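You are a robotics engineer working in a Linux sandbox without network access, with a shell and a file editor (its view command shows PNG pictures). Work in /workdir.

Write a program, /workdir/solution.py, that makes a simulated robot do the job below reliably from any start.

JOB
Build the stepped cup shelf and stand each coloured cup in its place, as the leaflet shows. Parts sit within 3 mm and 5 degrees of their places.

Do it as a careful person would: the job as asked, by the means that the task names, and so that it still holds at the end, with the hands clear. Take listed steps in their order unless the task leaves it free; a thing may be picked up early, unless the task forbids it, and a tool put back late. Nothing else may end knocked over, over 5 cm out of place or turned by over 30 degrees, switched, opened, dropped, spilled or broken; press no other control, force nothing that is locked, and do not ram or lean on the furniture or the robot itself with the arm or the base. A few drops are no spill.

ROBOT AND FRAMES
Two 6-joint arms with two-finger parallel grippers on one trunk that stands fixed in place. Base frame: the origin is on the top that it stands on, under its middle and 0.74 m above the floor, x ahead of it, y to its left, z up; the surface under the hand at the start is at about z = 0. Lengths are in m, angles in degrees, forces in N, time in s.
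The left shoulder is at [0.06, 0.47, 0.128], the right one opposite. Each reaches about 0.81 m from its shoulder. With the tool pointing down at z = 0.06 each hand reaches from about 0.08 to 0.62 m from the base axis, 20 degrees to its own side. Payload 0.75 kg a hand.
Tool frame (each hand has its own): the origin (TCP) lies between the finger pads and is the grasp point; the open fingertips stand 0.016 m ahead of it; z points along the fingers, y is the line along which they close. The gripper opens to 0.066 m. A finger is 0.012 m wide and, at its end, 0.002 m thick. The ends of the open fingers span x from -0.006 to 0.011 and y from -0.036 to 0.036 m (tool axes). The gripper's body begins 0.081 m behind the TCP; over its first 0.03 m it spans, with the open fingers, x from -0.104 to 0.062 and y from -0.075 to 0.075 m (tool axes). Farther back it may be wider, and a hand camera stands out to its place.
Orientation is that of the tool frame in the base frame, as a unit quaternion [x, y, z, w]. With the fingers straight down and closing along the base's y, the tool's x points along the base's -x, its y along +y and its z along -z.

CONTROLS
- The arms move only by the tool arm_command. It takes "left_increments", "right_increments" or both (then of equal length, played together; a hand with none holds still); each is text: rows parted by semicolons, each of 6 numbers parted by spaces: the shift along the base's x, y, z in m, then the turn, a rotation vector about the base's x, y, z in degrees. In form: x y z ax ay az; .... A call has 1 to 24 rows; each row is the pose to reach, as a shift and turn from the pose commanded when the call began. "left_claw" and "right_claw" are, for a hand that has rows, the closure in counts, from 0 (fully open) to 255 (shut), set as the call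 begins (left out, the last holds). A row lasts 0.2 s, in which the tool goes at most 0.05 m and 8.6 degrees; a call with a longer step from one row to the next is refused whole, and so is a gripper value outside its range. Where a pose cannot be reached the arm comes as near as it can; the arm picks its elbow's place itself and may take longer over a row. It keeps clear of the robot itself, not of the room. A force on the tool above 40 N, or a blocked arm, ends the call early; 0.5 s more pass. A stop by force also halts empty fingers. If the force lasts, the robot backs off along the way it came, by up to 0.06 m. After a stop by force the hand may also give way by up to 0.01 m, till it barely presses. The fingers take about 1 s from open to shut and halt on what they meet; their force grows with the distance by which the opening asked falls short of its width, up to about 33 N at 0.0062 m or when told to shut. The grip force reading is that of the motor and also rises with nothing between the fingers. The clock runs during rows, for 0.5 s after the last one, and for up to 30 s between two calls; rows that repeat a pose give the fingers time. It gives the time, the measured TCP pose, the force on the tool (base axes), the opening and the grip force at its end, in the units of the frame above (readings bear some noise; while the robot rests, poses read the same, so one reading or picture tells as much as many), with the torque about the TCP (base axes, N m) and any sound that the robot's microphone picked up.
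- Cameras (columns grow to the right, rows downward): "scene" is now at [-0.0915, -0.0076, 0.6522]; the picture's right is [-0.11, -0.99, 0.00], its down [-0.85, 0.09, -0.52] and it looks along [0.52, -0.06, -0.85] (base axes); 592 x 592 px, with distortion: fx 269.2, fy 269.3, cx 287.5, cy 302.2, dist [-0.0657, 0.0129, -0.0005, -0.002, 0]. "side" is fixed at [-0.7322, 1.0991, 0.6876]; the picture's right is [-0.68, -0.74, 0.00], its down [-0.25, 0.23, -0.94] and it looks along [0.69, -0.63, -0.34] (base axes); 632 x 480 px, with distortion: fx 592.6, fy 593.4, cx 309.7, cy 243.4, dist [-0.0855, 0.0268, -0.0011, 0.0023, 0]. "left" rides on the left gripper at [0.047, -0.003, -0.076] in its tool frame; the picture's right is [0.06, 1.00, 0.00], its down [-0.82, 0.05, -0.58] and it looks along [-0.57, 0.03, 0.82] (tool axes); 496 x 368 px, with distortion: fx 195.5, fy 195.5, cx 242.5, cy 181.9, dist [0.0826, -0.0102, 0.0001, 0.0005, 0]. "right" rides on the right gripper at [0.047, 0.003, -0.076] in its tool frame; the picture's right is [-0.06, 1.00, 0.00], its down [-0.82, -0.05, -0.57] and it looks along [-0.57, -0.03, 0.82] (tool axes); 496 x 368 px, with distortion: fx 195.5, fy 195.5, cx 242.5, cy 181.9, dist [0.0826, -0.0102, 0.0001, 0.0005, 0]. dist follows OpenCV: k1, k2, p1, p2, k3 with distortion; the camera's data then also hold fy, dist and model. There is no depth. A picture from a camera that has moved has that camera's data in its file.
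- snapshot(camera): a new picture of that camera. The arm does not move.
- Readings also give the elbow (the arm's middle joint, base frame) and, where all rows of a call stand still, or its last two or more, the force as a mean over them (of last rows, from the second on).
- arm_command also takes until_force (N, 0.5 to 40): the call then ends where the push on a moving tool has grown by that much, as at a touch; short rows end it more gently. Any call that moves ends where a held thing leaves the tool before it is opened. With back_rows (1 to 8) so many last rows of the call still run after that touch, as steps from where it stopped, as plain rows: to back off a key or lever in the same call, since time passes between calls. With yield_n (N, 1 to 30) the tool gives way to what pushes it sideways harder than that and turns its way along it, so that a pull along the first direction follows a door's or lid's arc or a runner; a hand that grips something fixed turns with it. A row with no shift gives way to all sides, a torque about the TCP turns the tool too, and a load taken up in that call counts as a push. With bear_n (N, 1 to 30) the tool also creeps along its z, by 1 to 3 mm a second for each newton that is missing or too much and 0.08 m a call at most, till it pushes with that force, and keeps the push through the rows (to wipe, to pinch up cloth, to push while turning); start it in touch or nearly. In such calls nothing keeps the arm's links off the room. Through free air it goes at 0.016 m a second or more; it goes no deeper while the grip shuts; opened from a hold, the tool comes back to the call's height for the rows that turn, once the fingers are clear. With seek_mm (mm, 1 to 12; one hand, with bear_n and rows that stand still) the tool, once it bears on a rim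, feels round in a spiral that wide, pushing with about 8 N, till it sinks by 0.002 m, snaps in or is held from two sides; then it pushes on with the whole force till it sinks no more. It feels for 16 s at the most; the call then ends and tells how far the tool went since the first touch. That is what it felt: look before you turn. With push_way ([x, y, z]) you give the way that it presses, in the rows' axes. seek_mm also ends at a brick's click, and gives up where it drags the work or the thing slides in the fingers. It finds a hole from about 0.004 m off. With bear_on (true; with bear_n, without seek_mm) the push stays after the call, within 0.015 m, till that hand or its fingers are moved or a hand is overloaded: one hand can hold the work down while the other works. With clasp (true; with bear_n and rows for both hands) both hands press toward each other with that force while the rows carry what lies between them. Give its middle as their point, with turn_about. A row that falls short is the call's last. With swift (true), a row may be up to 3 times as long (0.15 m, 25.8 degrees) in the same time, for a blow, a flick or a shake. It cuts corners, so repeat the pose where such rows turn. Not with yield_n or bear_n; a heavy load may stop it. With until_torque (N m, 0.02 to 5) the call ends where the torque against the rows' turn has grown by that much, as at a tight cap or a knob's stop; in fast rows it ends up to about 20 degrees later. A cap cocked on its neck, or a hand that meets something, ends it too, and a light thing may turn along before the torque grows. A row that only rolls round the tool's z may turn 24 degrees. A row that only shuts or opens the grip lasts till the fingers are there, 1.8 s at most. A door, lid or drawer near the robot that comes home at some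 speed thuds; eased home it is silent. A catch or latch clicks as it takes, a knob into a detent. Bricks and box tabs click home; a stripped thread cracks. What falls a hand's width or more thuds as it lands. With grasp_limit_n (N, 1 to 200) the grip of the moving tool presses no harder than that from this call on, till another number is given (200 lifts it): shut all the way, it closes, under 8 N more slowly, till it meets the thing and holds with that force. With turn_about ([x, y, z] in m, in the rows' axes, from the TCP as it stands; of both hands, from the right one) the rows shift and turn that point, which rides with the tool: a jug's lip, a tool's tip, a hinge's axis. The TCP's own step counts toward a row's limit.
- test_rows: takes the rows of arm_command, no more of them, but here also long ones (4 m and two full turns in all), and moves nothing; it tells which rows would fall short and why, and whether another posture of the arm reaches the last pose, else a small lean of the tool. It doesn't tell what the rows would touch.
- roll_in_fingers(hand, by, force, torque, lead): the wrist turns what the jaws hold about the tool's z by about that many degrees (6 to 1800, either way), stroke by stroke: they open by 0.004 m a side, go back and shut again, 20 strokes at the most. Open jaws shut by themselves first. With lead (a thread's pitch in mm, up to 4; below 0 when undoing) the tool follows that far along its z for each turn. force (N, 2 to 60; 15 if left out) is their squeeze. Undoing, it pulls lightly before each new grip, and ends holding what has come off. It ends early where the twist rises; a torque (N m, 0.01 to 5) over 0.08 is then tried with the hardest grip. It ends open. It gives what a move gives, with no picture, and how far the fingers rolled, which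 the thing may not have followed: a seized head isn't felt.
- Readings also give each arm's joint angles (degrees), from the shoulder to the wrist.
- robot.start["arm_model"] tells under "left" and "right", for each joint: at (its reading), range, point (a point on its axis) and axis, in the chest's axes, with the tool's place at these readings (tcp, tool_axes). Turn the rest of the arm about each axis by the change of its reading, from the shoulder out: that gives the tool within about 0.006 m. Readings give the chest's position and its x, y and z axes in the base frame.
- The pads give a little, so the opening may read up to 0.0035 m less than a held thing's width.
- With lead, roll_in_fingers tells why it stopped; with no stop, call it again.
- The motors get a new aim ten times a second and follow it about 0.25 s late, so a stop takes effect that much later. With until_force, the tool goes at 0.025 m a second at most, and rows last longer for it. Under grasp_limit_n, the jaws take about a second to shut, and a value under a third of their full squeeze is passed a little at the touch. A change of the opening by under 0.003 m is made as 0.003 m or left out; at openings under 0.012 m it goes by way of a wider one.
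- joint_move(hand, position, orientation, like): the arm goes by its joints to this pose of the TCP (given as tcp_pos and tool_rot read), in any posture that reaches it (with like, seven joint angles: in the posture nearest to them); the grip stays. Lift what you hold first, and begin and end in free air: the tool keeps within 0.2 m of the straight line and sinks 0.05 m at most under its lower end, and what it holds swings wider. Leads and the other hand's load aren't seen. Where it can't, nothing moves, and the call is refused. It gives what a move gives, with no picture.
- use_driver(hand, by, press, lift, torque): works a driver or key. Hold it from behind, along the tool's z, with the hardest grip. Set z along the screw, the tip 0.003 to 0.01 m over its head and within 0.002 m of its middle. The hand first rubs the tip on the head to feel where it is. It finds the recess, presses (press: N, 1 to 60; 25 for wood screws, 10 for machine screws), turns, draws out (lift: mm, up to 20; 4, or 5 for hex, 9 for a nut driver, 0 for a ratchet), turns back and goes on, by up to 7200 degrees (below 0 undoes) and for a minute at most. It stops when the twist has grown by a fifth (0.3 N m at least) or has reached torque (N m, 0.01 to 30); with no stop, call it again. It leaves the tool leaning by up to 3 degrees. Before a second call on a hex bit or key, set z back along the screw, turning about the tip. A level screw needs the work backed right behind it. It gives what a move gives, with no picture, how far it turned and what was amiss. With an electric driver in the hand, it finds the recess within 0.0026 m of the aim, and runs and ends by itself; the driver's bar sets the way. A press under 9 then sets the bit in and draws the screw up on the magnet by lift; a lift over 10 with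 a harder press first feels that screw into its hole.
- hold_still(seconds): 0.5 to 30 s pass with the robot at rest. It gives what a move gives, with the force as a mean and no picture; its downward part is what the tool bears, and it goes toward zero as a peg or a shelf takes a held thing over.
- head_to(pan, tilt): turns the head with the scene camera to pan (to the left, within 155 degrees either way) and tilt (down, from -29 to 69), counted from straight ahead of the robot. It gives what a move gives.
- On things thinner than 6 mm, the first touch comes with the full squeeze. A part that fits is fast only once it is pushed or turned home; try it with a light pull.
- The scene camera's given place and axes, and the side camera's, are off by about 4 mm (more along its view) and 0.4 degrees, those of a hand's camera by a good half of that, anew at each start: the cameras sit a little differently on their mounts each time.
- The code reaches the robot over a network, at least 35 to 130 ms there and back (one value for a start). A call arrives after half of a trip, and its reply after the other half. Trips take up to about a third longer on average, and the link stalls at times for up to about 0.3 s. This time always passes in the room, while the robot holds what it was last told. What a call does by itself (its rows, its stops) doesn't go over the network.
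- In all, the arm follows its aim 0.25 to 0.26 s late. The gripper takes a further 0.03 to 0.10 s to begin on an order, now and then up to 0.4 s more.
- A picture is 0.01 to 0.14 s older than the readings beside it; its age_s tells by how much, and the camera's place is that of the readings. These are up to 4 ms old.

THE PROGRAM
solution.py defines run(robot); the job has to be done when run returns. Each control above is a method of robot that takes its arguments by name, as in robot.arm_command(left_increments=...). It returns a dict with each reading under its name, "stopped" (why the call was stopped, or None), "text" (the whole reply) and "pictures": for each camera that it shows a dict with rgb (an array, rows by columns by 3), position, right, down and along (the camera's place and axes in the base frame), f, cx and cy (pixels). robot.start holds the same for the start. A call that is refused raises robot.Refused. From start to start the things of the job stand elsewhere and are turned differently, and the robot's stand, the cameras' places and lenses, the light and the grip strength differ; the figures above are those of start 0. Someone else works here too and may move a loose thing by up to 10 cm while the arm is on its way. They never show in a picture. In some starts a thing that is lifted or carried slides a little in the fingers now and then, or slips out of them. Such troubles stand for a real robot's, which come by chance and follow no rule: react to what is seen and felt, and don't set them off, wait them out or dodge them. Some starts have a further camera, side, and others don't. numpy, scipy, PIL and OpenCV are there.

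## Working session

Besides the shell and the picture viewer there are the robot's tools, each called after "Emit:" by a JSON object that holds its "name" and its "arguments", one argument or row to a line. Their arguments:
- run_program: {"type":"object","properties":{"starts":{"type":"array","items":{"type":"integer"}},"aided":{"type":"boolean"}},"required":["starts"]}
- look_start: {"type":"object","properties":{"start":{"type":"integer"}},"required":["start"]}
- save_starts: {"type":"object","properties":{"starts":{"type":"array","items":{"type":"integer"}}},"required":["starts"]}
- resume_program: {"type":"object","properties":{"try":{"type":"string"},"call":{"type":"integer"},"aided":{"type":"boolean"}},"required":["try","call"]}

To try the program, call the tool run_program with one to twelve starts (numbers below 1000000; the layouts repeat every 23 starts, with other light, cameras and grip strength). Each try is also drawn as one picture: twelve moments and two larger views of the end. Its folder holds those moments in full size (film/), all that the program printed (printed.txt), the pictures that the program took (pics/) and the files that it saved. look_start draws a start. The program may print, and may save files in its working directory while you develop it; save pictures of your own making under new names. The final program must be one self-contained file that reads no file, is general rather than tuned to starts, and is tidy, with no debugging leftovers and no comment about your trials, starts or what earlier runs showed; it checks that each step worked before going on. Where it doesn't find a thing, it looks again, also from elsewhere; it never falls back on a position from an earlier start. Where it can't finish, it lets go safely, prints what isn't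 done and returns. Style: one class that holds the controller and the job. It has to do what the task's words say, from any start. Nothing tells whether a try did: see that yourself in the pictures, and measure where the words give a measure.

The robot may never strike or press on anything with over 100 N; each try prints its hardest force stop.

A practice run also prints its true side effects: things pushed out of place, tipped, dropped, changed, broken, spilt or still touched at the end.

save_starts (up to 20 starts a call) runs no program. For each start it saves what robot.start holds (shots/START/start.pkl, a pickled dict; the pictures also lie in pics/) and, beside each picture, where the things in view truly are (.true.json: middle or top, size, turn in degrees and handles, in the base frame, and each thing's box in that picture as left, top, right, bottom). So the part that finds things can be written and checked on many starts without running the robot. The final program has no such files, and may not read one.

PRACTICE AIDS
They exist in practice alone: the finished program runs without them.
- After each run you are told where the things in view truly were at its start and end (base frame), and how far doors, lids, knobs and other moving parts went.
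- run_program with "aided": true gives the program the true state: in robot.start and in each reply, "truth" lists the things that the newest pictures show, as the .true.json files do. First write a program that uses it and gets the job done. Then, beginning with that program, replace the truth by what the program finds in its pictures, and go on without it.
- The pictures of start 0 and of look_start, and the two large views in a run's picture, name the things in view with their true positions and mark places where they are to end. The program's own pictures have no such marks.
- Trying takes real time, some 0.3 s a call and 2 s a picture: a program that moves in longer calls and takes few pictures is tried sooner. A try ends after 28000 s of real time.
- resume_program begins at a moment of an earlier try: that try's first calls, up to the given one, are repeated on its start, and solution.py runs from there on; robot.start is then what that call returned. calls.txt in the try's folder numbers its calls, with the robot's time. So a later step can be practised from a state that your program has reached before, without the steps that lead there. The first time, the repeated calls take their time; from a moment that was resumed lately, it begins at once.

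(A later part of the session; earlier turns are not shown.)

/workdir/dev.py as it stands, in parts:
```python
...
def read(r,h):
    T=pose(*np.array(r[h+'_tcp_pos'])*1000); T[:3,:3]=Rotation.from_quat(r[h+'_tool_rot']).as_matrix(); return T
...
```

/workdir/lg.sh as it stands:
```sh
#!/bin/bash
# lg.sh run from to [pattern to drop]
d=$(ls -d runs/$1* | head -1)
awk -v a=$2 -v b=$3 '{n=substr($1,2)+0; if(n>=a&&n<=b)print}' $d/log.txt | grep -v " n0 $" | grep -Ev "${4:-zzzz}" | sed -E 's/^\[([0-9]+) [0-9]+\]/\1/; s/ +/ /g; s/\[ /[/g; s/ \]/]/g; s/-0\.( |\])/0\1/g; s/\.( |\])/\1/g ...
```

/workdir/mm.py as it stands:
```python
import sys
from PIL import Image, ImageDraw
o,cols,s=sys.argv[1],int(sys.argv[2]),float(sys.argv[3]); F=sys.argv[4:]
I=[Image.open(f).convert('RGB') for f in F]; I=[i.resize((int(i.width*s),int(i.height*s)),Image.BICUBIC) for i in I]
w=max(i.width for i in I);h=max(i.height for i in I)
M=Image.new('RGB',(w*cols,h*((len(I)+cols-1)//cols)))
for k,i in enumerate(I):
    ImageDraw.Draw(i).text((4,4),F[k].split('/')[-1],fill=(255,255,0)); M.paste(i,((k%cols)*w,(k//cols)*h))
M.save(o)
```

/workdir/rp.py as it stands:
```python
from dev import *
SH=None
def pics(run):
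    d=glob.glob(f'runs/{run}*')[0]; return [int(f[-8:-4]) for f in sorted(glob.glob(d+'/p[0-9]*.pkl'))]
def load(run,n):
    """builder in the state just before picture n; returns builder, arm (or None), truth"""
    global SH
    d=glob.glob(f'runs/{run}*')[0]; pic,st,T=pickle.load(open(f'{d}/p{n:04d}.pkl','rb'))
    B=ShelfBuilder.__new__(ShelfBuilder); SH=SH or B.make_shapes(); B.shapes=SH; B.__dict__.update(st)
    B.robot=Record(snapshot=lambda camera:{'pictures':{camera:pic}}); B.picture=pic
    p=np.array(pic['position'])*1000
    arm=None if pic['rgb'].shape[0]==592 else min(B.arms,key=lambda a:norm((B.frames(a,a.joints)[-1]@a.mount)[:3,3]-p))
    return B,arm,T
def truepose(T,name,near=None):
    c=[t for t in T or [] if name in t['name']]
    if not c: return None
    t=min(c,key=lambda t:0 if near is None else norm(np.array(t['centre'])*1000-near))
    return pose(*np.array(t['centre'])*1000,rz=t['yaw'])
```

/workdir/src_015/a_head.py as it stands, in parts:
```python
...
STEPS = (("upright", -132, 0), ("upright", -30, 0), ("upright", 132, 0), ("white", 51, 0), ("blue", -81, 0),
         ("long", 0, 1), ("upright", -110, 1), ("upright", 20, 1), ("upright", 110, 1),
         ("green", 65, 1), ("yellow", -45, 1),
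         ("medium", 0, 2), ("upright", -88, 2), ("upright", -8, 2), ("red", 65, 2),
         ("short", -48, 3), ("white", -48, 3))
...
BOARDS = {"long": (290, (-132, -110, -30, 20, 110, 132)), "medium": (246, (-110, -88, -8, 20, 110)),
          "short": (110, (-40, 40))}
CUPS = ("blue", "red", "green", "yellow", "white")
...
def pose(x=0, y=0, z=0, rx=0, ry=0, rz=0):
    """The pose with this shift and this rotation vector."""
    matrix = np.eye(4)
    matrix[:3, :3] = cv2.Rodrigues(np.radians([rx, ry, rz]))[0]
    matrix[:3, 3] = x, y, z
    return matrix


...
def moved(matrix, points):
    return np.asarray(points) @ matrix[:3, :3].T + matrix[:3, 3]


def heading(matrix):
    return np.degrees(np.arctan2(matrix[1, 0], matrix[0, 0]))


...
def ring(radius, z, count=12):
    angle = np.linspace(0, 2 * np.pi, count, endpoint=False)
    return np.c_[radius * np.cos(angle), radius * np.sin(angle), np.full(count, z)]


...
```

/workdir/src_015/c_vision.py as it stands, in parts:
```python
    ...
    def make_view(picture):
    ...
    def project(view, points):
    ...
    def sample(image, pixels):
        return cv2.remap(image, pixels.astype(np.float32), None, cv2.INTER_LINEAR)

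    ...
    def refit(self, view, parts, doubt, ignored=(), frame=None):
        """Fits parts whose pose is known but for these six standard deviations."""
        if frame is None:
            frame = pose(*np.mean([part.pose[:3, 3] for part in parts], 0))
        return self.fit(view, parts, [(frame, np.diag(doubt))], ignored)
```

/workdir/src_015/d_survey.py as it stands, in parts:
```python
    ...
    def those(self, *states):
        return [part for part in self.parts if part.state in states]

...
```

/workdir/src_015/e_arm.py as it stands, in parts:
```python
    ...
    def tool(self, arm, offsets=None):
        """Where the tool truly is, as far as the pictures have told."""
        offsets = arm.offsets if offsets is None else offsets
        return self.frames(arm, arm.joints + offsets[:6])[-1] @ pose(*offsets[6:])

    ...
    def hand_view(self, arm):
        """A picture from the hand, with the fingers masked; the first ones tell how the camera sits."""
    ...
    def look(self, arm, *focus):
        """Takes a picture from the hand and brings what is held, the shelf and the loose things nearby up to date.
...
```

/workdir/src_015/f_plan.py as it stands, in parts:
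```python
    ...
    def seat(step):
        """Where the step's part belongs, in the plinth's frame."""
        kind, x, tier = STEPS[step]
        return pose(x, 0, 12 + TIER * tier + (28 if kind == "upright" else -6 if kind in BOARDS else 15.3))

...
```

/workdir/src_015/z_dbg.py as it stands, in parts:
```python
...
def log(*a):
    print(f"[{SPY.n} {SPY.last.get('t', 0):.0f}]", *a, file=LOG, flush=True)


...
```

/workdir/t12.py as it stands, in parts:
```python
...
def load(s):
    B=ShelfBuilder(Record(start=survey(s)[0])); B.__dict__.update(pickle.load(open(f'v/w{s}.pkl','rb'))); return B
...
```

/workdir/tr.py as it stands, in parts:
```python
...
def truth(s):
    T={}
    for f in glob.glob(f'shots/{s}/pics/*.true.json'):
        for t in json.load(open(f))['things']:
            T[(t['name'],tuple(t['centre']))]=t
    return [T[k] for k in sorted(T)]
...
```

```bash
cd /workdir; cat tr.py; cat t12.py; cat t11.py; ls shots | head -3; ls shots/0 shots/0/pics; head -c 1500 runs/016_start1/printed.txt
```

```text
import json,glob
def truth(s):
    T={}
    for f in glob.glob(f'shots/{s}/pics/*.true.json'):
        for t in json.load(open(f))['things']:
            T[(t['name'],tuple(t['centre']))]=t
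    return [T[k] for k in sorted(T)]
if __name__=='__main__':
  keys=set()
  for s in range(24):
    T=truth(s); print(s, len(T), end=' ')
    for t in T:
        keys|=set(t)
        if 'board' in t['name'] or 'plinth' in t['name']: print('|',t['name'].replace('shelf ','')[:5],t['centre'],t['yaw'],t['tilt'],end=' ')
    U=[t for t in T if 'upright' in t['name']]
    print('| U',len(U),U[0]['centre'],U[0]['yaw'])
  print(keys, set((t['name'],tuple(t['size'])) for s in range(24) for t in truth(s)))
# offline dry run of the planners on the surveyed layouts
from dev import *
def load(s):
    B=ShelfBuilder(Record(start=survey(s)[0])); B.__dict__.update(pickle.load(open(f'v/w{s}.pkl','rb'))); return B
if __name__=='__main__':
  for s in map(int,sys.argv[1:]):
    t0=time.time(); B=load(s); B.assign(); out=f'{s}:'
    def aside(part,res):
        global out
        r=B.plan_aside(part,res)
        if not r: out+=' x'; return False
        plan,spot=r; out+=f' {part.kind[:3]}>{plan.arm.name[0]}{plan.lean}({spot[0,3]:.0f},{spot[1,3]:.0f})e{plan.ease:.1f}'; part.pose=spot; return True
    def drag(path,arm,pinch,n):
        global out
        B.plinth.pose=path[n-1]; out+=f' S{arm.name[0]}{n}'
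    B.put_aside=aside; B.drag=drag
    try:
        for i in range(12):
            if B.slide_plinth(): break
        B.site=B.plinth.pose; out+=f' [{B.site[0,3]:.0f},{B.site[1,3]:.0f}]'
        for i in range(8):
            if B.make_room(): break
        out+=' |'
        def pick(plan):
            global out
            B.cur=plan; out+=f' {plan.part.kind[0]}{plan.arm.name[0].upper()}{plan.lean}'+(f'!{plan.ease:.1f}' if plan.ease<0.5 else '')
        def sits(arm,part): part.pose=B.plinth.pose@B.seat(part.step); part.state='built'; return True
        B.pick=pick; B.travel=lambda *a:0; B.look=lambda *a:Record(shelf_seen=True); B.put=lambda *a:0; B.sits=sits
        for k in range(len(STEPS)):
            for i in range(3):
                if B.build_in(k): break
    except RuntimeError as e: out+=' FAIL '+str(e)
    print(out,'%.0fs'%(time.time()-t0),flush=True)
from dev import *
import types
B=ShelfBuilder.__new__(ShelfBuilder); B.shapes=B.make_shapes()
I=[]
loc=B.locate
def locate(v,g,r):
    global out
    ok=loc(v,g,r); d=min((g[0].pose[:3,3]-np.array(t['centre'])*1000 for t in T),key=norm)
    out+=f' |{g[0].kind[:2]} '+' '.join('%.0f/%.0f'%(100*a,100*b) for a,b in B.note[:2])+(' e%.0f'%norm(d) if norm(d)<40 else '')+('' if ok else ' MISSED'); return ok
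B.locate=locate; B.robot=Record(head_to=lambda **k:0)
for s in map(int,sys.argv[1:]):
    t0=time.time(); T=truth(s); out=f'{s}'
    v=B.make_view(survey(s)[1][0]['pictures']['scene']); B.overviews=lambda:[v]; B.robot.start=survey(s)[0]; B.arms=[B.make_arm('left',1),B.make_arm('right',-1)]
    for a in B.arms: a.joints=B.inverse(a,pose(280,a.shoulder[1,3]*48/47,300,ry=180))
    B.mask_arms(v)
    B.parts=[Record(kind=k,pose=p,state='fixed',step=None) for k,p in (('post',pose()),('foot',pose(60,470)),('foot',pose(60,-470)))]; B.plinth=Record(kind='plinth',state='built',pose=pose(z=12),step=None)
    try: B.survey()
    except RuntimeError as e: print(e); B.find_clutter(v)
    print(out,'%.0fs'%(time.time()-t0))
    pickle.dump({k:getattr(B,k) for k in ('parts','plinth','walls','table','clutter','bare')},open(f'v/w{s}.pkl','wb'))
    im=B.on_map(v,v.image,0).astype(np.uint8); im[~B.bare]//=2; im[B.clutter]=(255,0,255); cv2.imwrite(f'v/w{s}.png',im[::-1,::-1,::-1])
    cv2.imwrite(f'v/d{s}.png',draw(v,[B.refit(v,[p],(.1,)*6) for p in B.parts if p.kind in BOARDS or p.kind=='leaflet'],3)[300:1200,800:])
0
1
10
shots/0:
pics
start.pkl

shots/0/pics:
000_left.json
000_left.png
000_left.true.json
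000_right.json
000_right.png
000_right.true.json
000_scene.json
000_scene.png
000_scene.true.json
000_side.json
000_side.png
000_side.true.json
```

```bash
cd /workdir; python3 - <<'E'
from dev import *
for s in range(23):
    T=truth(s); o=[]
    for t in T:
        c=np.array(t['centre'])*1000
        for h,y in (('L',470),('R',-470)):
            r=np.hypot(c[0]-60,c[1]-y)
            if r<250 and 'leaf' not in t['name']: o.append(f"{t['name'].split()[1][:4] if 'cup' not in t['name'] else t['name'].replace('shelf ','')[:7]}{h}{r:.0f}"+(f"y{t['yaw']:.0f}" if 'board' in t['name'] else ''))
    print(s,*o)
E
ls runs/016_start1; grep -c . runs/016_start1/*.txt; python3 -c "
import pickle;D=pickle.load(open('/workdir/runs/016_start1/'+[f for f in __import__('os').listdir('/workdir/runs/016_start1') if f.endswith('.pkl')][0],'rb'));print(type(D),len(D));print(str(D[:3] if isinstance(D,list) else D)[:900])"
```

```text
0 glazed L191
1 glazed L215 shelR164y-93
2 shelR243y19
3 glazed L248 glazed L158
4
5 glazed L154 glazed L152
6 glazed L187 shelR249y15
7 glazed L181 glazed L213
8 glazed L158
9 glazed L196 glazed L215
10
11 glazed L246
12 shelR214y-4
13 glazed L219
14 glazed L180 glazed L182
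15 glazed L172 glazed L219
16 glazed L243 glazed L166
17 glazed L176 glazed L247
18 glazed L212
19 glazed L195
20 glazed L178 glazed L240
21 glazed L215 glazed L172 glazed L237
22 glazed L199
calls.txt
film
film.png
log.txt
pics
printed.txt
solution.py
runs/016_start1/calls.txt:84
runs/016_start1/log.txt:85
runs/016_start1/printed.txt:0Traceback (most recent call last):
  File "<string>", line 2, in <module>
    import pickle;D=pickle.load(open('/workdir/runs/016_start1/'+[f for f in __import__('os').listdir('/workdir/runs/016_start1') if f.endswith('.pkl')][0],'rb'));print(type(D),len(D));print(str(D[:3] if isinstance(D,list) else D)[:900])
                                                                 ~~~~~~~~~~~~~~~~~~~~~~~~~~~~~~~~~~~~~~~~~~~~~~~~~~~~~~~~~~~~~~~~~~~~~~~~~~~~~~~~~~~~~~~^^^
IndexError: list index out of range
```

```bash
cd /workdir; cut -c1-200 runs/016_start1/log.txt | head -50; cat runs/016_start1/solution.py | tail -30
```

```text
self z20 l-30 r0 21 [ 170. -470.   20.] [  0.  -6. 149.   0.  67.   0.] (row 22: the arm would meet the robot's body; short by 0.007 m and 0.0 degrees; no clear posture reaches the last pose from here
self z20 l-30 r90 18 [ 200. -470.   20.] [  0.  -1. 143.   0.  68.  90.] (row 19: the arm would meet the robot's body; short by 0.005 m and 0.0 degrees; no clear posture reaches the last pose from her
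self z20 l-30 r-120 18 [ 200. -470.   20.] [   0.   -1.  143.    0.   68. -120.] (row 19: the arm would meet the robot's body; short by 0.005 m and 0.0 degrees; no clear posture reaches the last pose 
self z20 l0 r0 19 [ 190. -470.   20.] [  0. -29. 161.   0.  48.   0.] (row 20: the arm would meet the robot's body; short by 0.007 m and 0.0 degrees; no clear posture reaches the last pose from here)
self z20 l0 r90 16 [ 220. -470.   20.] [  0. -22. 156.   0.  46.  90.] (row 17: the arm would meet the robot's body; short by 0.011 m and 0.0 degrees; no clear posture reaches the last pose from here)
self z20 l0 r-120 15 [ 230. -470.   20.] [   0.  -19.  154.    0.   45. -120.] (row 16: the arm would meet the robot's body; short by 0.004 m and 0.0 degrees; no clear posture reaches the last pose fr
self z20 l30 r0 12 [ 260. -470.   20.] [  0. -30. 169.   0.  12.   0.] (row 13: the arm would meet the robot's body; short by 0.004 m and 0.0 degrees; no clear posture reaches the last pose from here)
self z20 l30 r90 10 [ 280. -470.   20.] [  0. -24. 165.   0.   9.  90.] (row 11: the arm would meet the robot's body; short by 0.005 m and 0.0 degrees; no clear posture reaches the last pose from here
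self z20 l30 r-120 10 [ 280. -470.   20.] [   0.  -24.  165.    0.    9. -120.] (row 11: the arm would meet the robot's body; short by 0.005 m and 0.0 degrees; no clear posture reaches the last pose f
self z70 l-30 r0 20 [ 180. -470.   70.] [  0. -13. 143.   0.  81.   0.] (row 21: the arm would meet the robot's body; short by 0.008 m and 0.0 degrees; no clear posture reaches the last pose from here
self z70 l-30 r90 18 [ 200. -470.   70.] [  0. -10. 139.   0.  81.  90.] (row 19: the arm would meet the robot's body; short by 0.006 m and 0.0 degrees; no clear posture reaches the last pose from her
self z70 l-30 r-120 18 [ 200. -470.   70.] [   0.  -10.  139.    0.   81. -120.] (row 19: the arm would meet the robot's body; short by 0.006 m and 0.0 degrees; no clear posture reaches the last pose 
self z70 l0 r0 20 [ 180. -470.   70.] [  0. -41. 156.   0.  66.   0.] (row 21: the arm would meet the robot's body; short by 0.005 m and 0.0 degrees; no clear posture reaches the last pose from here)
self z70 l0 r90 17 [ 210. -470.   70.] [  0. -33. 151.   0.  62.  90.] (row 18: the arm would meet the robot's body; short by 0.01 m and 0.0 degrees; no clear posture reaches the last pose from here)
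self z70 l0 r-120 17 [ 210. -470.   70.] [   0.  -33.  151.    0.   62. -120.] (row 18: the arm would meet the robot's body; short by 0.01 m and 0.0 degrees; no clear posture reaches the last pose fro
self z70 l30 r0 17 [ 210. -470.   70.] [  0. -63. 167.   0.  46.   0.] (row 18: the arm would meet the robot's body; short by 0.005 m and 0.0 degrees; no clear posture reaches the last pose from here)
self z70 l30 r90 14 [ 240. -470.   70.] [  0. -51. 164.   0.  36.  90.] (row 15: the arm would meet the robot's body; short by 0.01 m and 0.0 degrees; no clear posture reaches the last pose from here)
self z70 l30 r-120 14 [ 240. -470.   70.] [   0.  -51.  164.    0.   36. -120.] (row 15: the arm would meet the robot's body; short by 0.013 m and 0.0 degrees; no clear posture reaches the last pose f
self z200 l-30 r0 -1 [ 150. -470.  200.] [  0. -32. 130.   0. 112.   0.] h
self z200 l-30 r90 -1 [ 150. -470.  200.] [  0. -32. 130.   0. 112.  90.] h
self z200 l-30 r-120 -1 [ 150. -470.  200.] [   0.  -32.  130.    0.  112. -120.] h
self z200 l0 r0 -1 [ 150. -470.  200.] [  0. -54. 135.   0.  99.   0.] h
self z200 l0 r90 -1 [ 150. -470.  200.] [  0. -54. 135.   0.  99.  90.] h
self z200 l0 r-120 -1 [ 150. -470.  200.] [   0.  -54.  135.    0.   99. -120.] h
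self z200 l30 r0 -1 [ 150. -470.  200.] [180. -74. 143.  -0. 140. 180.] h
self z200 l30 r90 -1 [ 150. -470.  200.] [180. -74. 143.  -0. 140. -90.] h
self z200 l30 r-120 -1 [ 150. -470.  200.] [180. -74. 143.  -0. 140.  60.] h
self z300 l-30 r0 0 [ 380. -470.  300.] [  0.  13.  64.   0. 133.   0.] (row 1: joint 5 at its end (1 is at the shoulder); short by 0.047 m and 4.0 degrees; no clear posture reaches the last pose from
self z300 l-30 r90 0 [ 380. -470.  300.] [  0.  13.  64.   0. 133.  90.] (row 1: joint 5 at its end (1 is at the shoulder); short by 0.052 m and 15.0 degrees; no clear posture reaches the last pose fr
self z300 l-30 r-120 0 [ 380. -470.  300.] [   0.   13.   64.    0.  133. -120.] (row 1: joint 5 at its end (1 is at the shoulder); short by 0.047 m and 16.0 degrees; no clear posture reaches the last
self z300 l0 r0 -1 [ 150. -470.  300.] [  0. -48. 113.   0. 115.   0.] h
self z300 l0 r90 -1 [ 150. -470.  300.] [  0. -48. 113.   0. 115.  90.] h
self z300 l0 r-120 -1 [ 150. -470.  300.] [   0.  -48.  113.    0.  115. -120.] h
self z300 l30 r0 -1 [ 150. -470.  300.] [180. -64. 122.  -0. 152. 180.] h
self z300 l30 r90 -1 [ 150. -470.  300.] [180. -64. 122.  -0. 152. -90.] h
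self z300 l30 r-120 -1 [ 150. -470.  300.] [180. -64. 122.  -0. 152.  60.] h
postx z20 l0 r0 13 [100.   0.  20.] [85. 31. 86. -0. 63.  5.] (row 14: the arm would meet the robot's body; short by 0.011 m and 0.0 degrees; no clear posture reaches the last pose from here)
posty z20 l0 r0 13 [   0. -130.   20.] [100.  11. 119.  -0.  50.   5.] (row 14: the arm would meet the robot's body; short by 0.005 m and 0.0 degrees; no clear posture reaches the last pose from here)
postx z20 l0 r90 15 [80.  0. 20.] [88. 30. 87. -0. 63. 98.] (row 16: the arm would meet the robot's body; short by 0.008 m and 0.0 degrees; no clear posture reaches the last pose from here)
posty z20 l0 r90 16 [   0. -100.   20.] [ 99.  15. 112.  -0.  53.  94.] (row 17: the arm would meet the robot's body; short by 0.01 m and 0.0 degrees; no clear posture reaches the last pose from here)
postx z20 l0 r-90 12 [110.   0.  20.] [ 84.  31.  86.  -0.  63. -86.] (row 13: the arm would meet the robot's body; short by 0.012 m and 0.0 degrees; no clear posture reaches the last pose from here)
posty z20 l0 r-90 0 [   0. -260.   20.] [106. -10. 145.  -0.  45. -79.] (row 1: joint 6 at its end (1 is at the shoulder); short by 0.167 m and 73.0 degrees; no clear posture reaches the last pose fro
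postx z20 l0 r160 13 [100.   0.  20.] [ 85.  31.  86.  -0.  63. 165.] (row 14: the arm would meet the robot's body; short by 0.01 m and 0.0 degrees; no clear posture reaches the last pose from here)
posty z20 l0 r160 18 [  0. -80.  20.] [ 99.  18. 107.  -0.  54. 164.] (row 19: the arm would meet the robot's body; short by 0.005 m and 0.0 degrees; no clear posture reaches the last pose from here)
postx z20 l30 r0 13 [100.   0.  20.] [ 87.  18. 114. -10.  18.  16.] (row 14: the arm would meet the robot's body; short by 0.012 m and 0.0 degrees; no clear posture reaches the last pose from here)
posty z20 l30 r0 21 [  0. -50.  20.] [ 99.  11. 125.  -9.  14.  12.] (row 22: the arm would meet the robot's body; short by 0.012 m and 0.0 degrees; no clear posture reaches the last pose from here)
postx z20 l30 r90 15 [80.  0. 20.] [ 90.  18. 114. -15.  19. 113.] (row 16: the arm would meet the robot's body; short by 0.008 m and 0.0 degrees; no clear posture reaches the last pose from here)
posty z20 l30 r90 0 [   0. -260.   20.] [115. -24. 165. -44.  14. 150.] (row 1: the arm would meet the robot's body; short by 0.038 m and 3.0 degrees; no clear posture reaches the last pose from here)
postx z20 l30 r-90 12 [110.   0.  20.] [ 85.  18. 114.  -8.  18. -78.] (row 13: the arm would meet the robot's body; short by 0.009 m and 0.0 degrees; no clear posture reaches the last pose from here)
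posty z20 l30 r-90 0 [   0. -260.   20.] [115. -24. 165. -44.  14. -30.] (row 1: joint 6 at its end (1 is at the shoulder); short by 0.096 m and 42.0 degrees; no clear posture reaches the last pose fr
            self.persist(self.slide_plinth, tries=24)
            self.persist(self.make_room)
        for step in range(len(STEPS)):
            self.persist(self.build_in, step)
        for arm in self.arms:
            self.park(arm)

import re
np.set_printoptions(precision=0, suppress=True, linewidth=220)
def run(robot):
    b = ShelfBuilder(robot); out=open("log.txt","w")
    def test(arm, poses, tag):
        rows = [np.r_[(aim - arm.command)[:3, 3] / 1000, numbers(aim @ inv(arm.command))[3:]] for aim in poses]
        text = "; ".join(" ".join(f"{number:.5f}" for number in row) for row in rows)
        try: t = robot.test_rows(**{arm.name + "_increments": text})["text"]
        except robot.Refused as e: t = "REFUSED " + str(e)
        m = re.search(r"row (\d+)", t)
        i = int(m.group(1)) - 1 if m else -1
        print(tag, i, poses[i][:3, 3], b.inverse(arm, poses[i]), t[t.find("("):][:150], file=out, flush=True)
    arm = b.arms[1]
    for z in (20, 70, 200, 300):
        for lean in (-30, 0, 30):
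            for roll in (0, 90, -120):
                test(arm, [pose(60 + r, -470, z) @ pose(ry=180 - lean) @ pose(rz=roll) for r in np.linspace(320, 90, 24)], f"self z{z} l{lean} r{roll}")
    for z in (20, 100, 230):
        for lean in (0, 30):
            for roll in (0, 90, -90, 160):
                test(arm, [pose(x, 0, z, rz=80) @ pose(ry=180 - lean) @ pose(rz=roll) for x in np.linspace(230, 0, 24)], f"postx z{z} l{lean} r{roll}")
                test(arm, [pose(0, -y, z, rz=95) @ pose(ry=180 - lean) @ pose(rz=roll) for y in np.linspace(260, 30, 24)], f"posty z{z} l{lean} r{roll}")
    print(robot.start["arm_model"]["right"], file=out, flush=True)
```

```bash
cd /workdir; python3 mm.py v/m.png 2 0.75 runs/015_start3/o0695.jpg runs/015_start3/o0708.jpg runs/015_start3/o0300.jpg runs/015_start3/o0313.jpg 2>&1 | tail -1; ls runs/015_start3/o03[01]*
```

```text
FileNotFoundError: [Errno 2] No such file or directory: 'runs/015_start3/o0313.jpg'
runs/015_start3/o0300.jpg
runs/015_start3/o0303.jpg
runs/015_start3/o0305.jpg
runs/015_start3/o0312.jpg
```

```bash
cd /workdir; ls runs/015_start3/o05[89]*; python3 mm.py v/m.png 2 0.75 runs/015_start3/o0695.jpg runs/015_start3/o0708.jpg runs/015_start3/o0300.jpg runs/015_start3/o0312.jpg 2>&1 | tail -1
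```

```text
runs/015_start3/o0581.jpg
runs/015_start3/o0586.jpg
runs/015_start3/o0589.jpg
runs/015_start3/o0596.jpg
```

View /workdir/v/m.png

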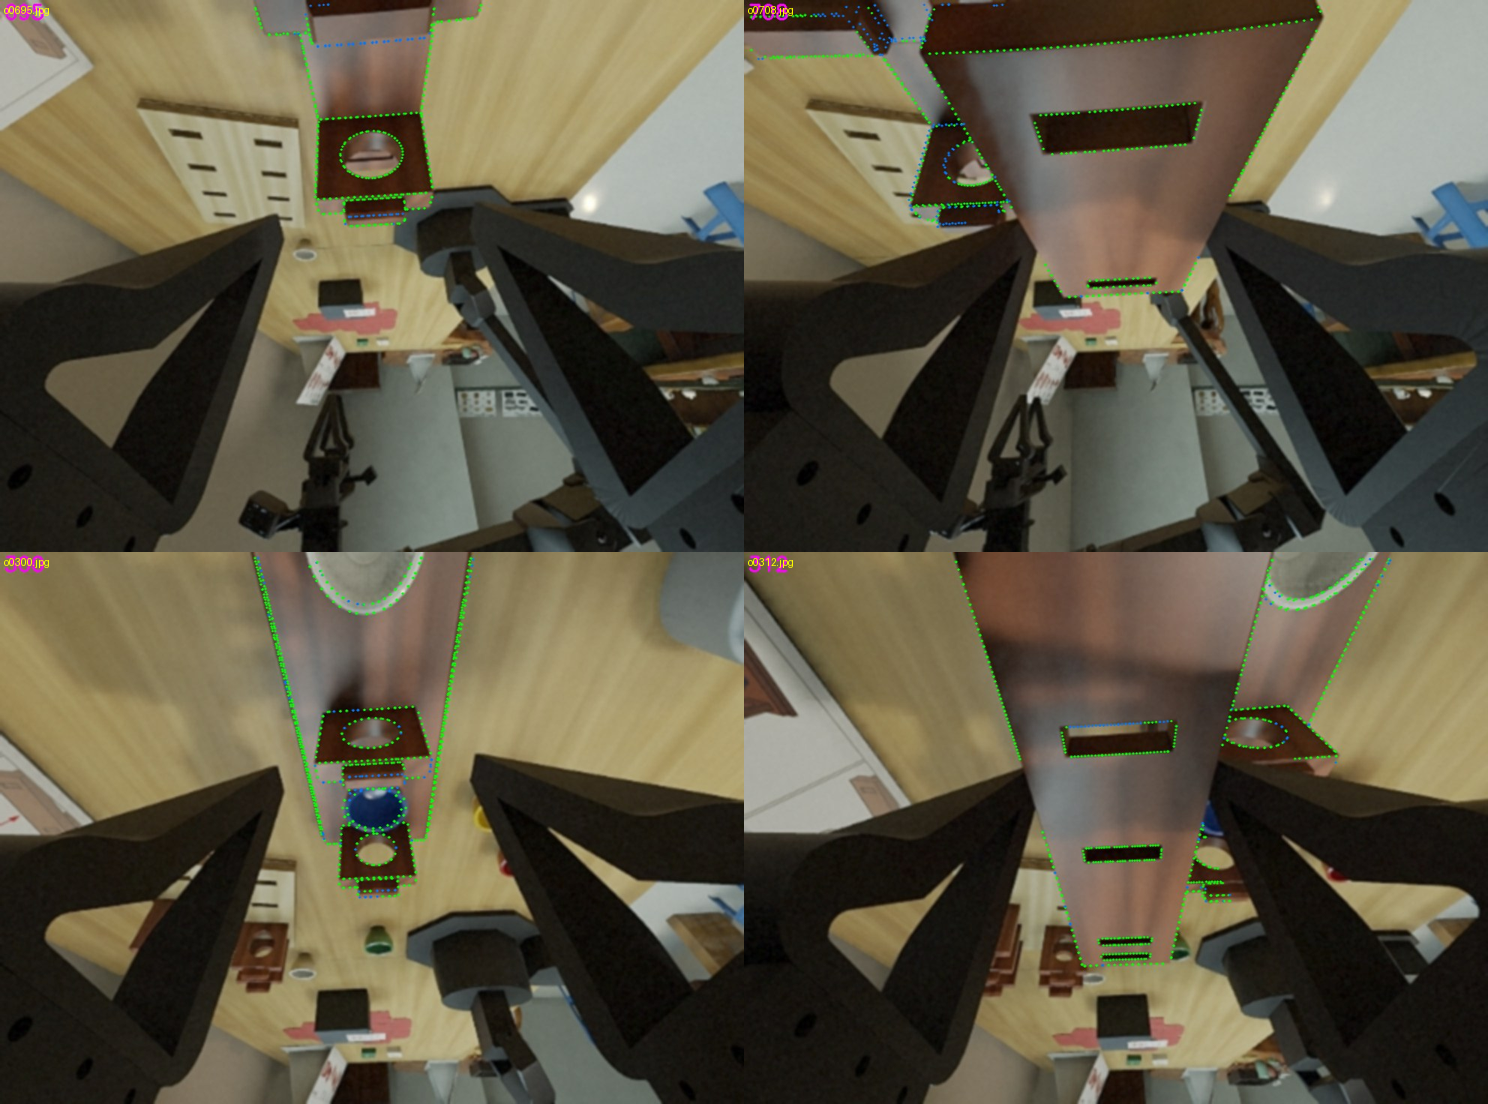

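```bash
cd /workdir; cat > t29.py <<'E'
# cups: measured seat error vs truth (shelf frame)
import re
from rp import *
np.set_printoptions(precision=1,suppress=True,floatmode='fixed')
A=[]
for d in sorted(glob.glob(f'runs/{sys.argv[1]}*')):
    L=open(d+'/log.txt').read().split('\n'); out=[]
    for i,l in enumerate(L):
        m=re.match(r'\[(\d+) \d+\] SITS (blue|red|green|yellow|white) (\w+) \[(.*)\]',l)
        if not m: continue
        n=int(m[1]); est=np.array(m[4].split(),float)
        B,arm,T=load(d[5:],n)
        if not T: continue
        part=min([p for p in B.parts if p.kind==m[2] and p.step is not None],key=lambda p:norm(p.pose[:3,3]-B.tool(arm)[:3,3]))
        # plinth truth averaged with the fine yaw estimate
        P=truepose(T,'plinth')
        c=truepose(T,'cup',part.pose[:3,3])
        if P is None or norm((c-part.pose)[:3,3])>12: continue
        P=pose(*P[:3,3],rz=heading(B.plinth.pose))
        e=moved(inv(P@B.seat(part.step)),c[:3,3]); A.append(np.r_[est[:2],e[:2]])
        out.append(f"{m[2][0]}{arm.name[0].upper()}{'' if m[3]=='True' else '!'} {est[0]:.1f},{est[1]:.1f}/{e[0]:.1f},{e[1]:.1f}")
    print(d[9:],' | '.join(out))
A=np.array(A); print(len(A),'est mean',A[:,:2].mean(0),'sd',A[:,:2].std(0),'true mean',A[:,2:].mean(0),'sd',A[:,2:].std(0),'true-est',(A[:,2:]-A[:,:2]).mean(0),(A[:,2:]-A[:,:2]).std(0))
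E
export OMP_NUM_THREADS=1 OPENBLAS_NUM_THREADS=1; python3 t29.py 015
```

```text
start0 bL -1.0,-0.8/-0.8,-0.4 | gL 0.9,-0.9/1.1,-1.4 | yL 0.3,-1.6/0.9,-1.1
start1 wR -1.2,-1.0/-1.0,-0.2 | bL 1.0,0.8/-0.0,0.7 | gL 1.6,0.6/1.0,2.3 | yL 0.3,1.4/-0.0,1.3
start2 wR -0.6,0.4/-0.8,-0.2 | bL! -0.6,2.1/-1.1,2.7 | bL -0.0,0.8/-0.1,1.7 | gL! -1.9,1.3/-1.7,1.0 | gR 1.2,0.2/1.2,-0.0 | yL -1.3,0.8/-1.0,1.4 | rL 0.1,1.6/0.3,1.2
start3 bL -1.2,-1.1/-1.0,-0.8 | gL -0.3,-1.0/0.0,-0.4 | yL! 0.1,-2.9/1.0,-2.4 | yL! -0.9,-2.5/0.0,-2.4 | yL -1.0,-0.6/0.0,-0.4 | rL! -0.8,-2.4/0.0,-1.4 | rR -0.9,1.2/-0.0,2.6
start5 bL 0.0,-0.5/-0.0,-0.7 | gL -0.4,-0.4/-1.0,-0.0 | yL 0.3,0.3/0.0,0.0 | rL -1.1,-0.3/-2.0,0.1 | wL 0.7,-0.8/0.0,-1.0
start6 bL 0.0,-1.3/-0.3,-0.3
start7 bL -0.7,1.1/-0.3,-0.0 | gL 0.1,0.8/0.5,2.1 | yL -0.7,0.7/-0.1,1.1 | rR 0.8,1.1/1.5,2.0 | wL -1.3,0.5/-1.3,-0.6
start8 bL 1.0,-0.9/2.0,-0.0 | gL 1.1,-1.1/1.0,-1.7 | yL 0.9,-1.4/0.0,-1.2 | rL 1.2,-0.3/1.0,-1.1 | wL 0.4,-1.4/-0.0,-0.4
37 est mean [-0.1 -0.2] sd [0.9 1.2] true mean [-0.0  0.1] sd [0.9 1.3] true-est [0.1 0.3] [0.6 0.7]
```

```bash
cd /workdir; grep -h FINAL runs/015*/log.txt; ./lg.sh 015_start3 519 581 "TEXT|fit (upright|long|plinth|green|red|white|blue)|plinth true"
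```

```text
[536 962] FINAL [169.3  26.   12. ] -78.44531542393068
[517 1042] FINAL [205.6  29.6  12. ] -90.82906985835163
[526 1040] FINAL [197.7  30.8  12. ] -85.84096934333505
[914 1690] FINAL [204.1  36.3  12. ] -90.08609456856404
[476 862] FINAL [157.9  50.2  12. ] 89.9725284560361
[375 726] FINAL [178.1  35.8  12. ] -84.91931383248544
[485 1034] FINAL [179.7  27.4  12. ] -84.84960233602794
[529 1010] FINAL [204.8  50.4  12. ] 90.73147312266624
519 follow 1 miss [2.7 1.8] F [-0.6 0 -3.9]
519 PUT yellow 
521 travel left [200.2 74.4 151.3] room 19
522 fit yellow 1 m0.49 n64 [-2.1 0 0.8 -0.2 -0.1 0]
522 fit yellow 1 m0.47 n64 [-2.4 -0.1 1 -0.5 0.3 0]
522 look left shelf True off [0.5 -0.1 0 -2.2 -0.4 3.1 1.3 0.6 -0.8 -0.4 0.2 0] w37.6
522 held true-est [0.4 -1.4 -2.5] yaw 153/-135.5 tilt 1/0.6
523 settle 1 [0.7 -0.3]
524 follow 1 miss [1.2 3.3] F [1.5 -5.3 6.9]
529 settle 5 [0.6 2.7]
530 claw (66,) w65.7 f 0.2
531 follow 1 miss [0.5 -3.4] F [0.2 -1 -3.7]
532 look left shelf True off [0.5 -0.1 0 -2.2 -0.4 3.1 1.4 0.6 -0.7 -0.4 0.2 0] w65.7
532 fit yellow 1 m0.57 n81 [1.7 -2 -1.6 0 0.2 0]
532 SITS yellow False [0.1 -2.9 0.6 -0.2 -0.2]
532 ===== build_in 10 cpu 66
532 PICK yellow left lean 0 ease 0.42 [199.9 76.3 107.9]
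533 travel left [198.4 74.4 167.9] room 22
534 look left shelf True off [0.5 -0.1 0 -2.2 -0.4 3.1 1.1 0.6 -0.6 -0.4 0.2 0] w65.7
534 fit yellow 1 m0.64 n76 [0.2 -0.4 -0.6 -0.1 0 0]
538 settle 4 [0.7 -0.6]
539 follow 1 miss [3.7 0.2] F [0.5 -1.5 2.6]
540 claw (0, 14) w38.6 f 12.4
541 follow 1 miss [1.3 -0.7] F [0.7 0.4 -3.6]
541 PUT yellow 
542 travel left [203.1 77.1 150.3] room 24
543 fit yellow 1 m0.51 n60 [-0.9 0.1 1.5 0 -0.2 0]
543 fit yellow 1 m0.52 n60 [-0.2 0 0.9 1.7 -0.6 0]
543 look left shelf True off [0.5 -0.1 0 -2.2 -0.4 3.1 1.2 0.5 -0.7 -0.4 0.1 0] w38.6
543 held true-est [-0.1 -0.6 -0.9] yaw 154/-120.7 tilt 0/0.4
548 settle 5 [1.3 0]
549 follow 1 miss [1.3 2.4] F [0.3 -2.7 6.9]
554 settle 5 [1.1 1.9]
555 claw (66,) w66.0 f 0.0
556 follow 1 miss [0.7 -0.1] F [-0.2 -0.7 -3.3]
557 look left shelf True off [0.5 -0.1 0 -2.2 -0.4 3.1 1.2 0.5 -0.5 -0.4 0.2 0] w66.0
557 fit yellow 1 m0.63 n74 [0.9 -1.6 -0.7 0 0.1 0]
557 SITS yellow False [-0.9 -2.5 0.7 0.3 0]
557 ===== build_in 10 cpu 68
557 PICK yellow left lean 0 ease 0.43 [200.1 77.2 108]
559 travel left [201.4 79 168] room 27
560 look left shelf True off [0.5 -0.1 0 -2.2 -0.4 3 1 0.8 -0.3 -0.4 0.2 0] w66.0
560 fit yellow 1 m0.57 n77 [-0.2 -0.5 0 0.1 -0.1 0]
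562 settle 2 [0.6 -0.7]
563 follow 1 miss [2 -0.7] F [0.1 -1 1.7]
564 claw (0, 14) w38.9 f 12.1
565 follow 1 miss [0.9 0] F [-0.4 -0.5 -3.1]
565 PUT yellow 
566 travel left [204.4 78.8 150.2] room 23
567 fit yellow 1 m0.49 n64 [-1.1 0.1 -1 0 0.1 0]
567 fit yellow 1 m0.48 n64 [-1.3 0.2 -0.9 0.2 0.6 0]
567 look left shelf True off [0.5 -0.1 0 -2.2 -0.4 3.1 0.8 0.8 -0.2 -0.4 0.2 0] w38.9
567 held true-est [-1.6 0.1 -0.2] yaw 155/59.5 tilt 0/0.4
572 settle 5 [1.9 -2.2]
573 follow 1 miss [1.6 0.8] F [0.4 -0.2 2.8]
578 settle 5 [1.6 0.4]
579 claw (66,) w65.7 f 0.0
580 follow 1 miss [0.3 0.2] F [0 -0.5 -3.6]
581 look left shelf True off [0.5 -0.1 0 -2.2 -0.5 3.1 0.9 0.8 -0.2 -0.4 0.3 0] w65.7
581 fit yellow 1 m0.56 n77 [0.5 -0.5 0.2 0.1 0 0]
581 SITS yellow True [-1 -0.6 0.1 0.3 0.3]
581 ===== build_in 11 cpu 70
```

```bash
cd /workdir; cat > t30.py <<'E'
# does refitting the supporting parts improve the held-vs-support estimate?
import re
from rp import *
np.set_printoptions(precision=2,suppress=True)
R={'upright':[],'board':[]}
for d in sorted(glob.glob(f'runs/{sys.argv[1]}*')):
    seen={}
    for n in pics(d[5:]):
        B,arm,T=load(d[5:],n)
        if not arm or not arm.held or arm.spot is not None or not T or arm.held.kind in CUPS or B.shelf_lost or arm.width<30: continue
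        part=arm.held; kind,x,tier=STEPS[part.step]
        if tier==0 or kind=='short': continue
        seen[part.step]=seen.get(part.step,0)+1
        if seen[part.step]>2: continue
        B.table=B.site
        try: view=B.look(arm,B.plinth)
        except RuntimeError: continue
        below=[p for p in B.those('built') if p.step is not None and STEPS[p.step][2]==tier-(kind in BOARDS) and (p.kind=='upright' if kind in BOARDS else p.kind in BOARDS)]
        r=B.refit(view,below,(0.8,0.8,0.2,0,0,0.25))
        if r.edge is None: continue
        Rm=inv(B.plinth.pose)[:3,:3]
        def err(p,place): 
            t=truepose(T,'shelf',place[:3,3]); return (Rm@(t-place)[:3,3])[:2]
        h=err(part,part.pose); s0=np.mean([err(p,p.pose) for p in below],0); s1=np.mean([err(p,q) for p,q in zip(below,r.places)],0)
        if max(norm(h),norm(s0))<6: R['upright' if kind=='upright' else 'board'].append(np.r_[h-s0,h-s1,s0-s1,r.match,r.count])
for k,A in R.items():
    A=np.array(A); print(k,len(A),'plain',A[:,:2].mean(0),A[:,:2].std(0),'refit',A[:,2:4].mean(0),A[:,2:4].std(0),'shift sd',A[:,4:6].std(0),A[:,6:].mean(0))
E
export OMP_NUM_THREADS=1 OPENBLAS_NUM_THREADS=1; time python3 t30.py 015
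```

```text
upright 40 plain [-0.45 -0.02] [0.78 0.75] refit [-0.43  0.03] [0.77 0.74] shift sd [0.14 0.11] [  0.52 112.1 ]
board 18 plain [ 0.27 -0.16] [1.14 0.6 ] refit [ 0.17 -0.18] [1.03 0.63] shift sd [0.19 0.11] [  0.42 112.82]
real	0m28.928s
user	0m28.013s
sys	0m0.308s
```

```bash
cd /workdir; cat > t31.py <<'E'
# chroma inside cups, relative to the table
from rp import *
A={k:[] for k in CUPS}
for d in sorted(glob.glob(f'runs/{sys.argv[1]}*')):
    for n in pics(d[5:])[::2]:
        B,arm,T=load(d[5:],n)
        if not T or len(B.parts)<15: continue
        view=B.hand_view(arm) if arm else B.make_view(B.picture)
        for p in B.those('loose'):
            if p.kind not in CUPS: continue
            t=truepose(T,'cup',p.pose[:3,3])
            if t is None or norm((t-p.pose)[:3,3])>8: continue
            D=norm((p.pose-view.eye)[:3,3])
            if arm and D>400: continue
            px=B.project(view,moved(p.pose,np.vstack([ring(12,14),ring(6,14)])))[None]
            if (B.sample(view.free,px)==0).any() or moved(inv(view.eye),p.pose[:3,3])[2]<30: continue
            c=np.median(B.sample(view.image,px)[0],0); A[p.kind].append(np.r_[c/c.sum(),c.sum(),D])
for k,a in A.items():
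    a=np.array(a); print(k,len(a)); print(np.percentile(a,[0,3,50,97,100],axis=0).T[:4])
E
export OMP_NUM_THREADS=1 OPENBLAS_NUM_THREADS=1; time python3 t31.py 01[45]
```

```text
blue 35
[[  0.05   0.05   0.08   0.28   0.64]
 [  0.21   0.23   0.26   0.3    0.32]
 [  0.09   0.4    0.66   0.71   0.72]
 [ 37.82  41.78  72.12 175.5  206.05]]
red 69
[[  0.43   0.46   0.82   0.89   0.9 ]
 [  0.06   0.06   0.09   0.32   0.32]
 [  0.04   0.04   0.08   0.23   0.26]
 [ 32.21  36.63  66.87 176.11 261.59]]
green 37
[[  0.15   0.17   0.21   0.28   0.36]
 [  0.45   0.45   0.53   0.58   0.59]
 [  0.18   0.22   0.26   0.29   0.32]
 [ 35.46  52.34  96.81 153.83 154.99]]
yellow 35
[[  0.42   0.43   0.55   0.59   0.6 ]
 [  0.29   0.3    0.41   0.44   0.45]
 [  0.01   0.01   0.03   0.21   0.21]
 [103.75 109.89 184.8  312.23 318.93]]
white 31
[[  0.31   0.32   0.34   0.5    0.58]
 [  0.3    0.31   0.35   0.36   0.37]
 [  0.1    0.2    0.31   0.34   0.35]
 [ 33.11  59.63 324.55 409.14 429.33]]
real	0m6.713s
user	0m6.107s
sys	0m0.380s
```

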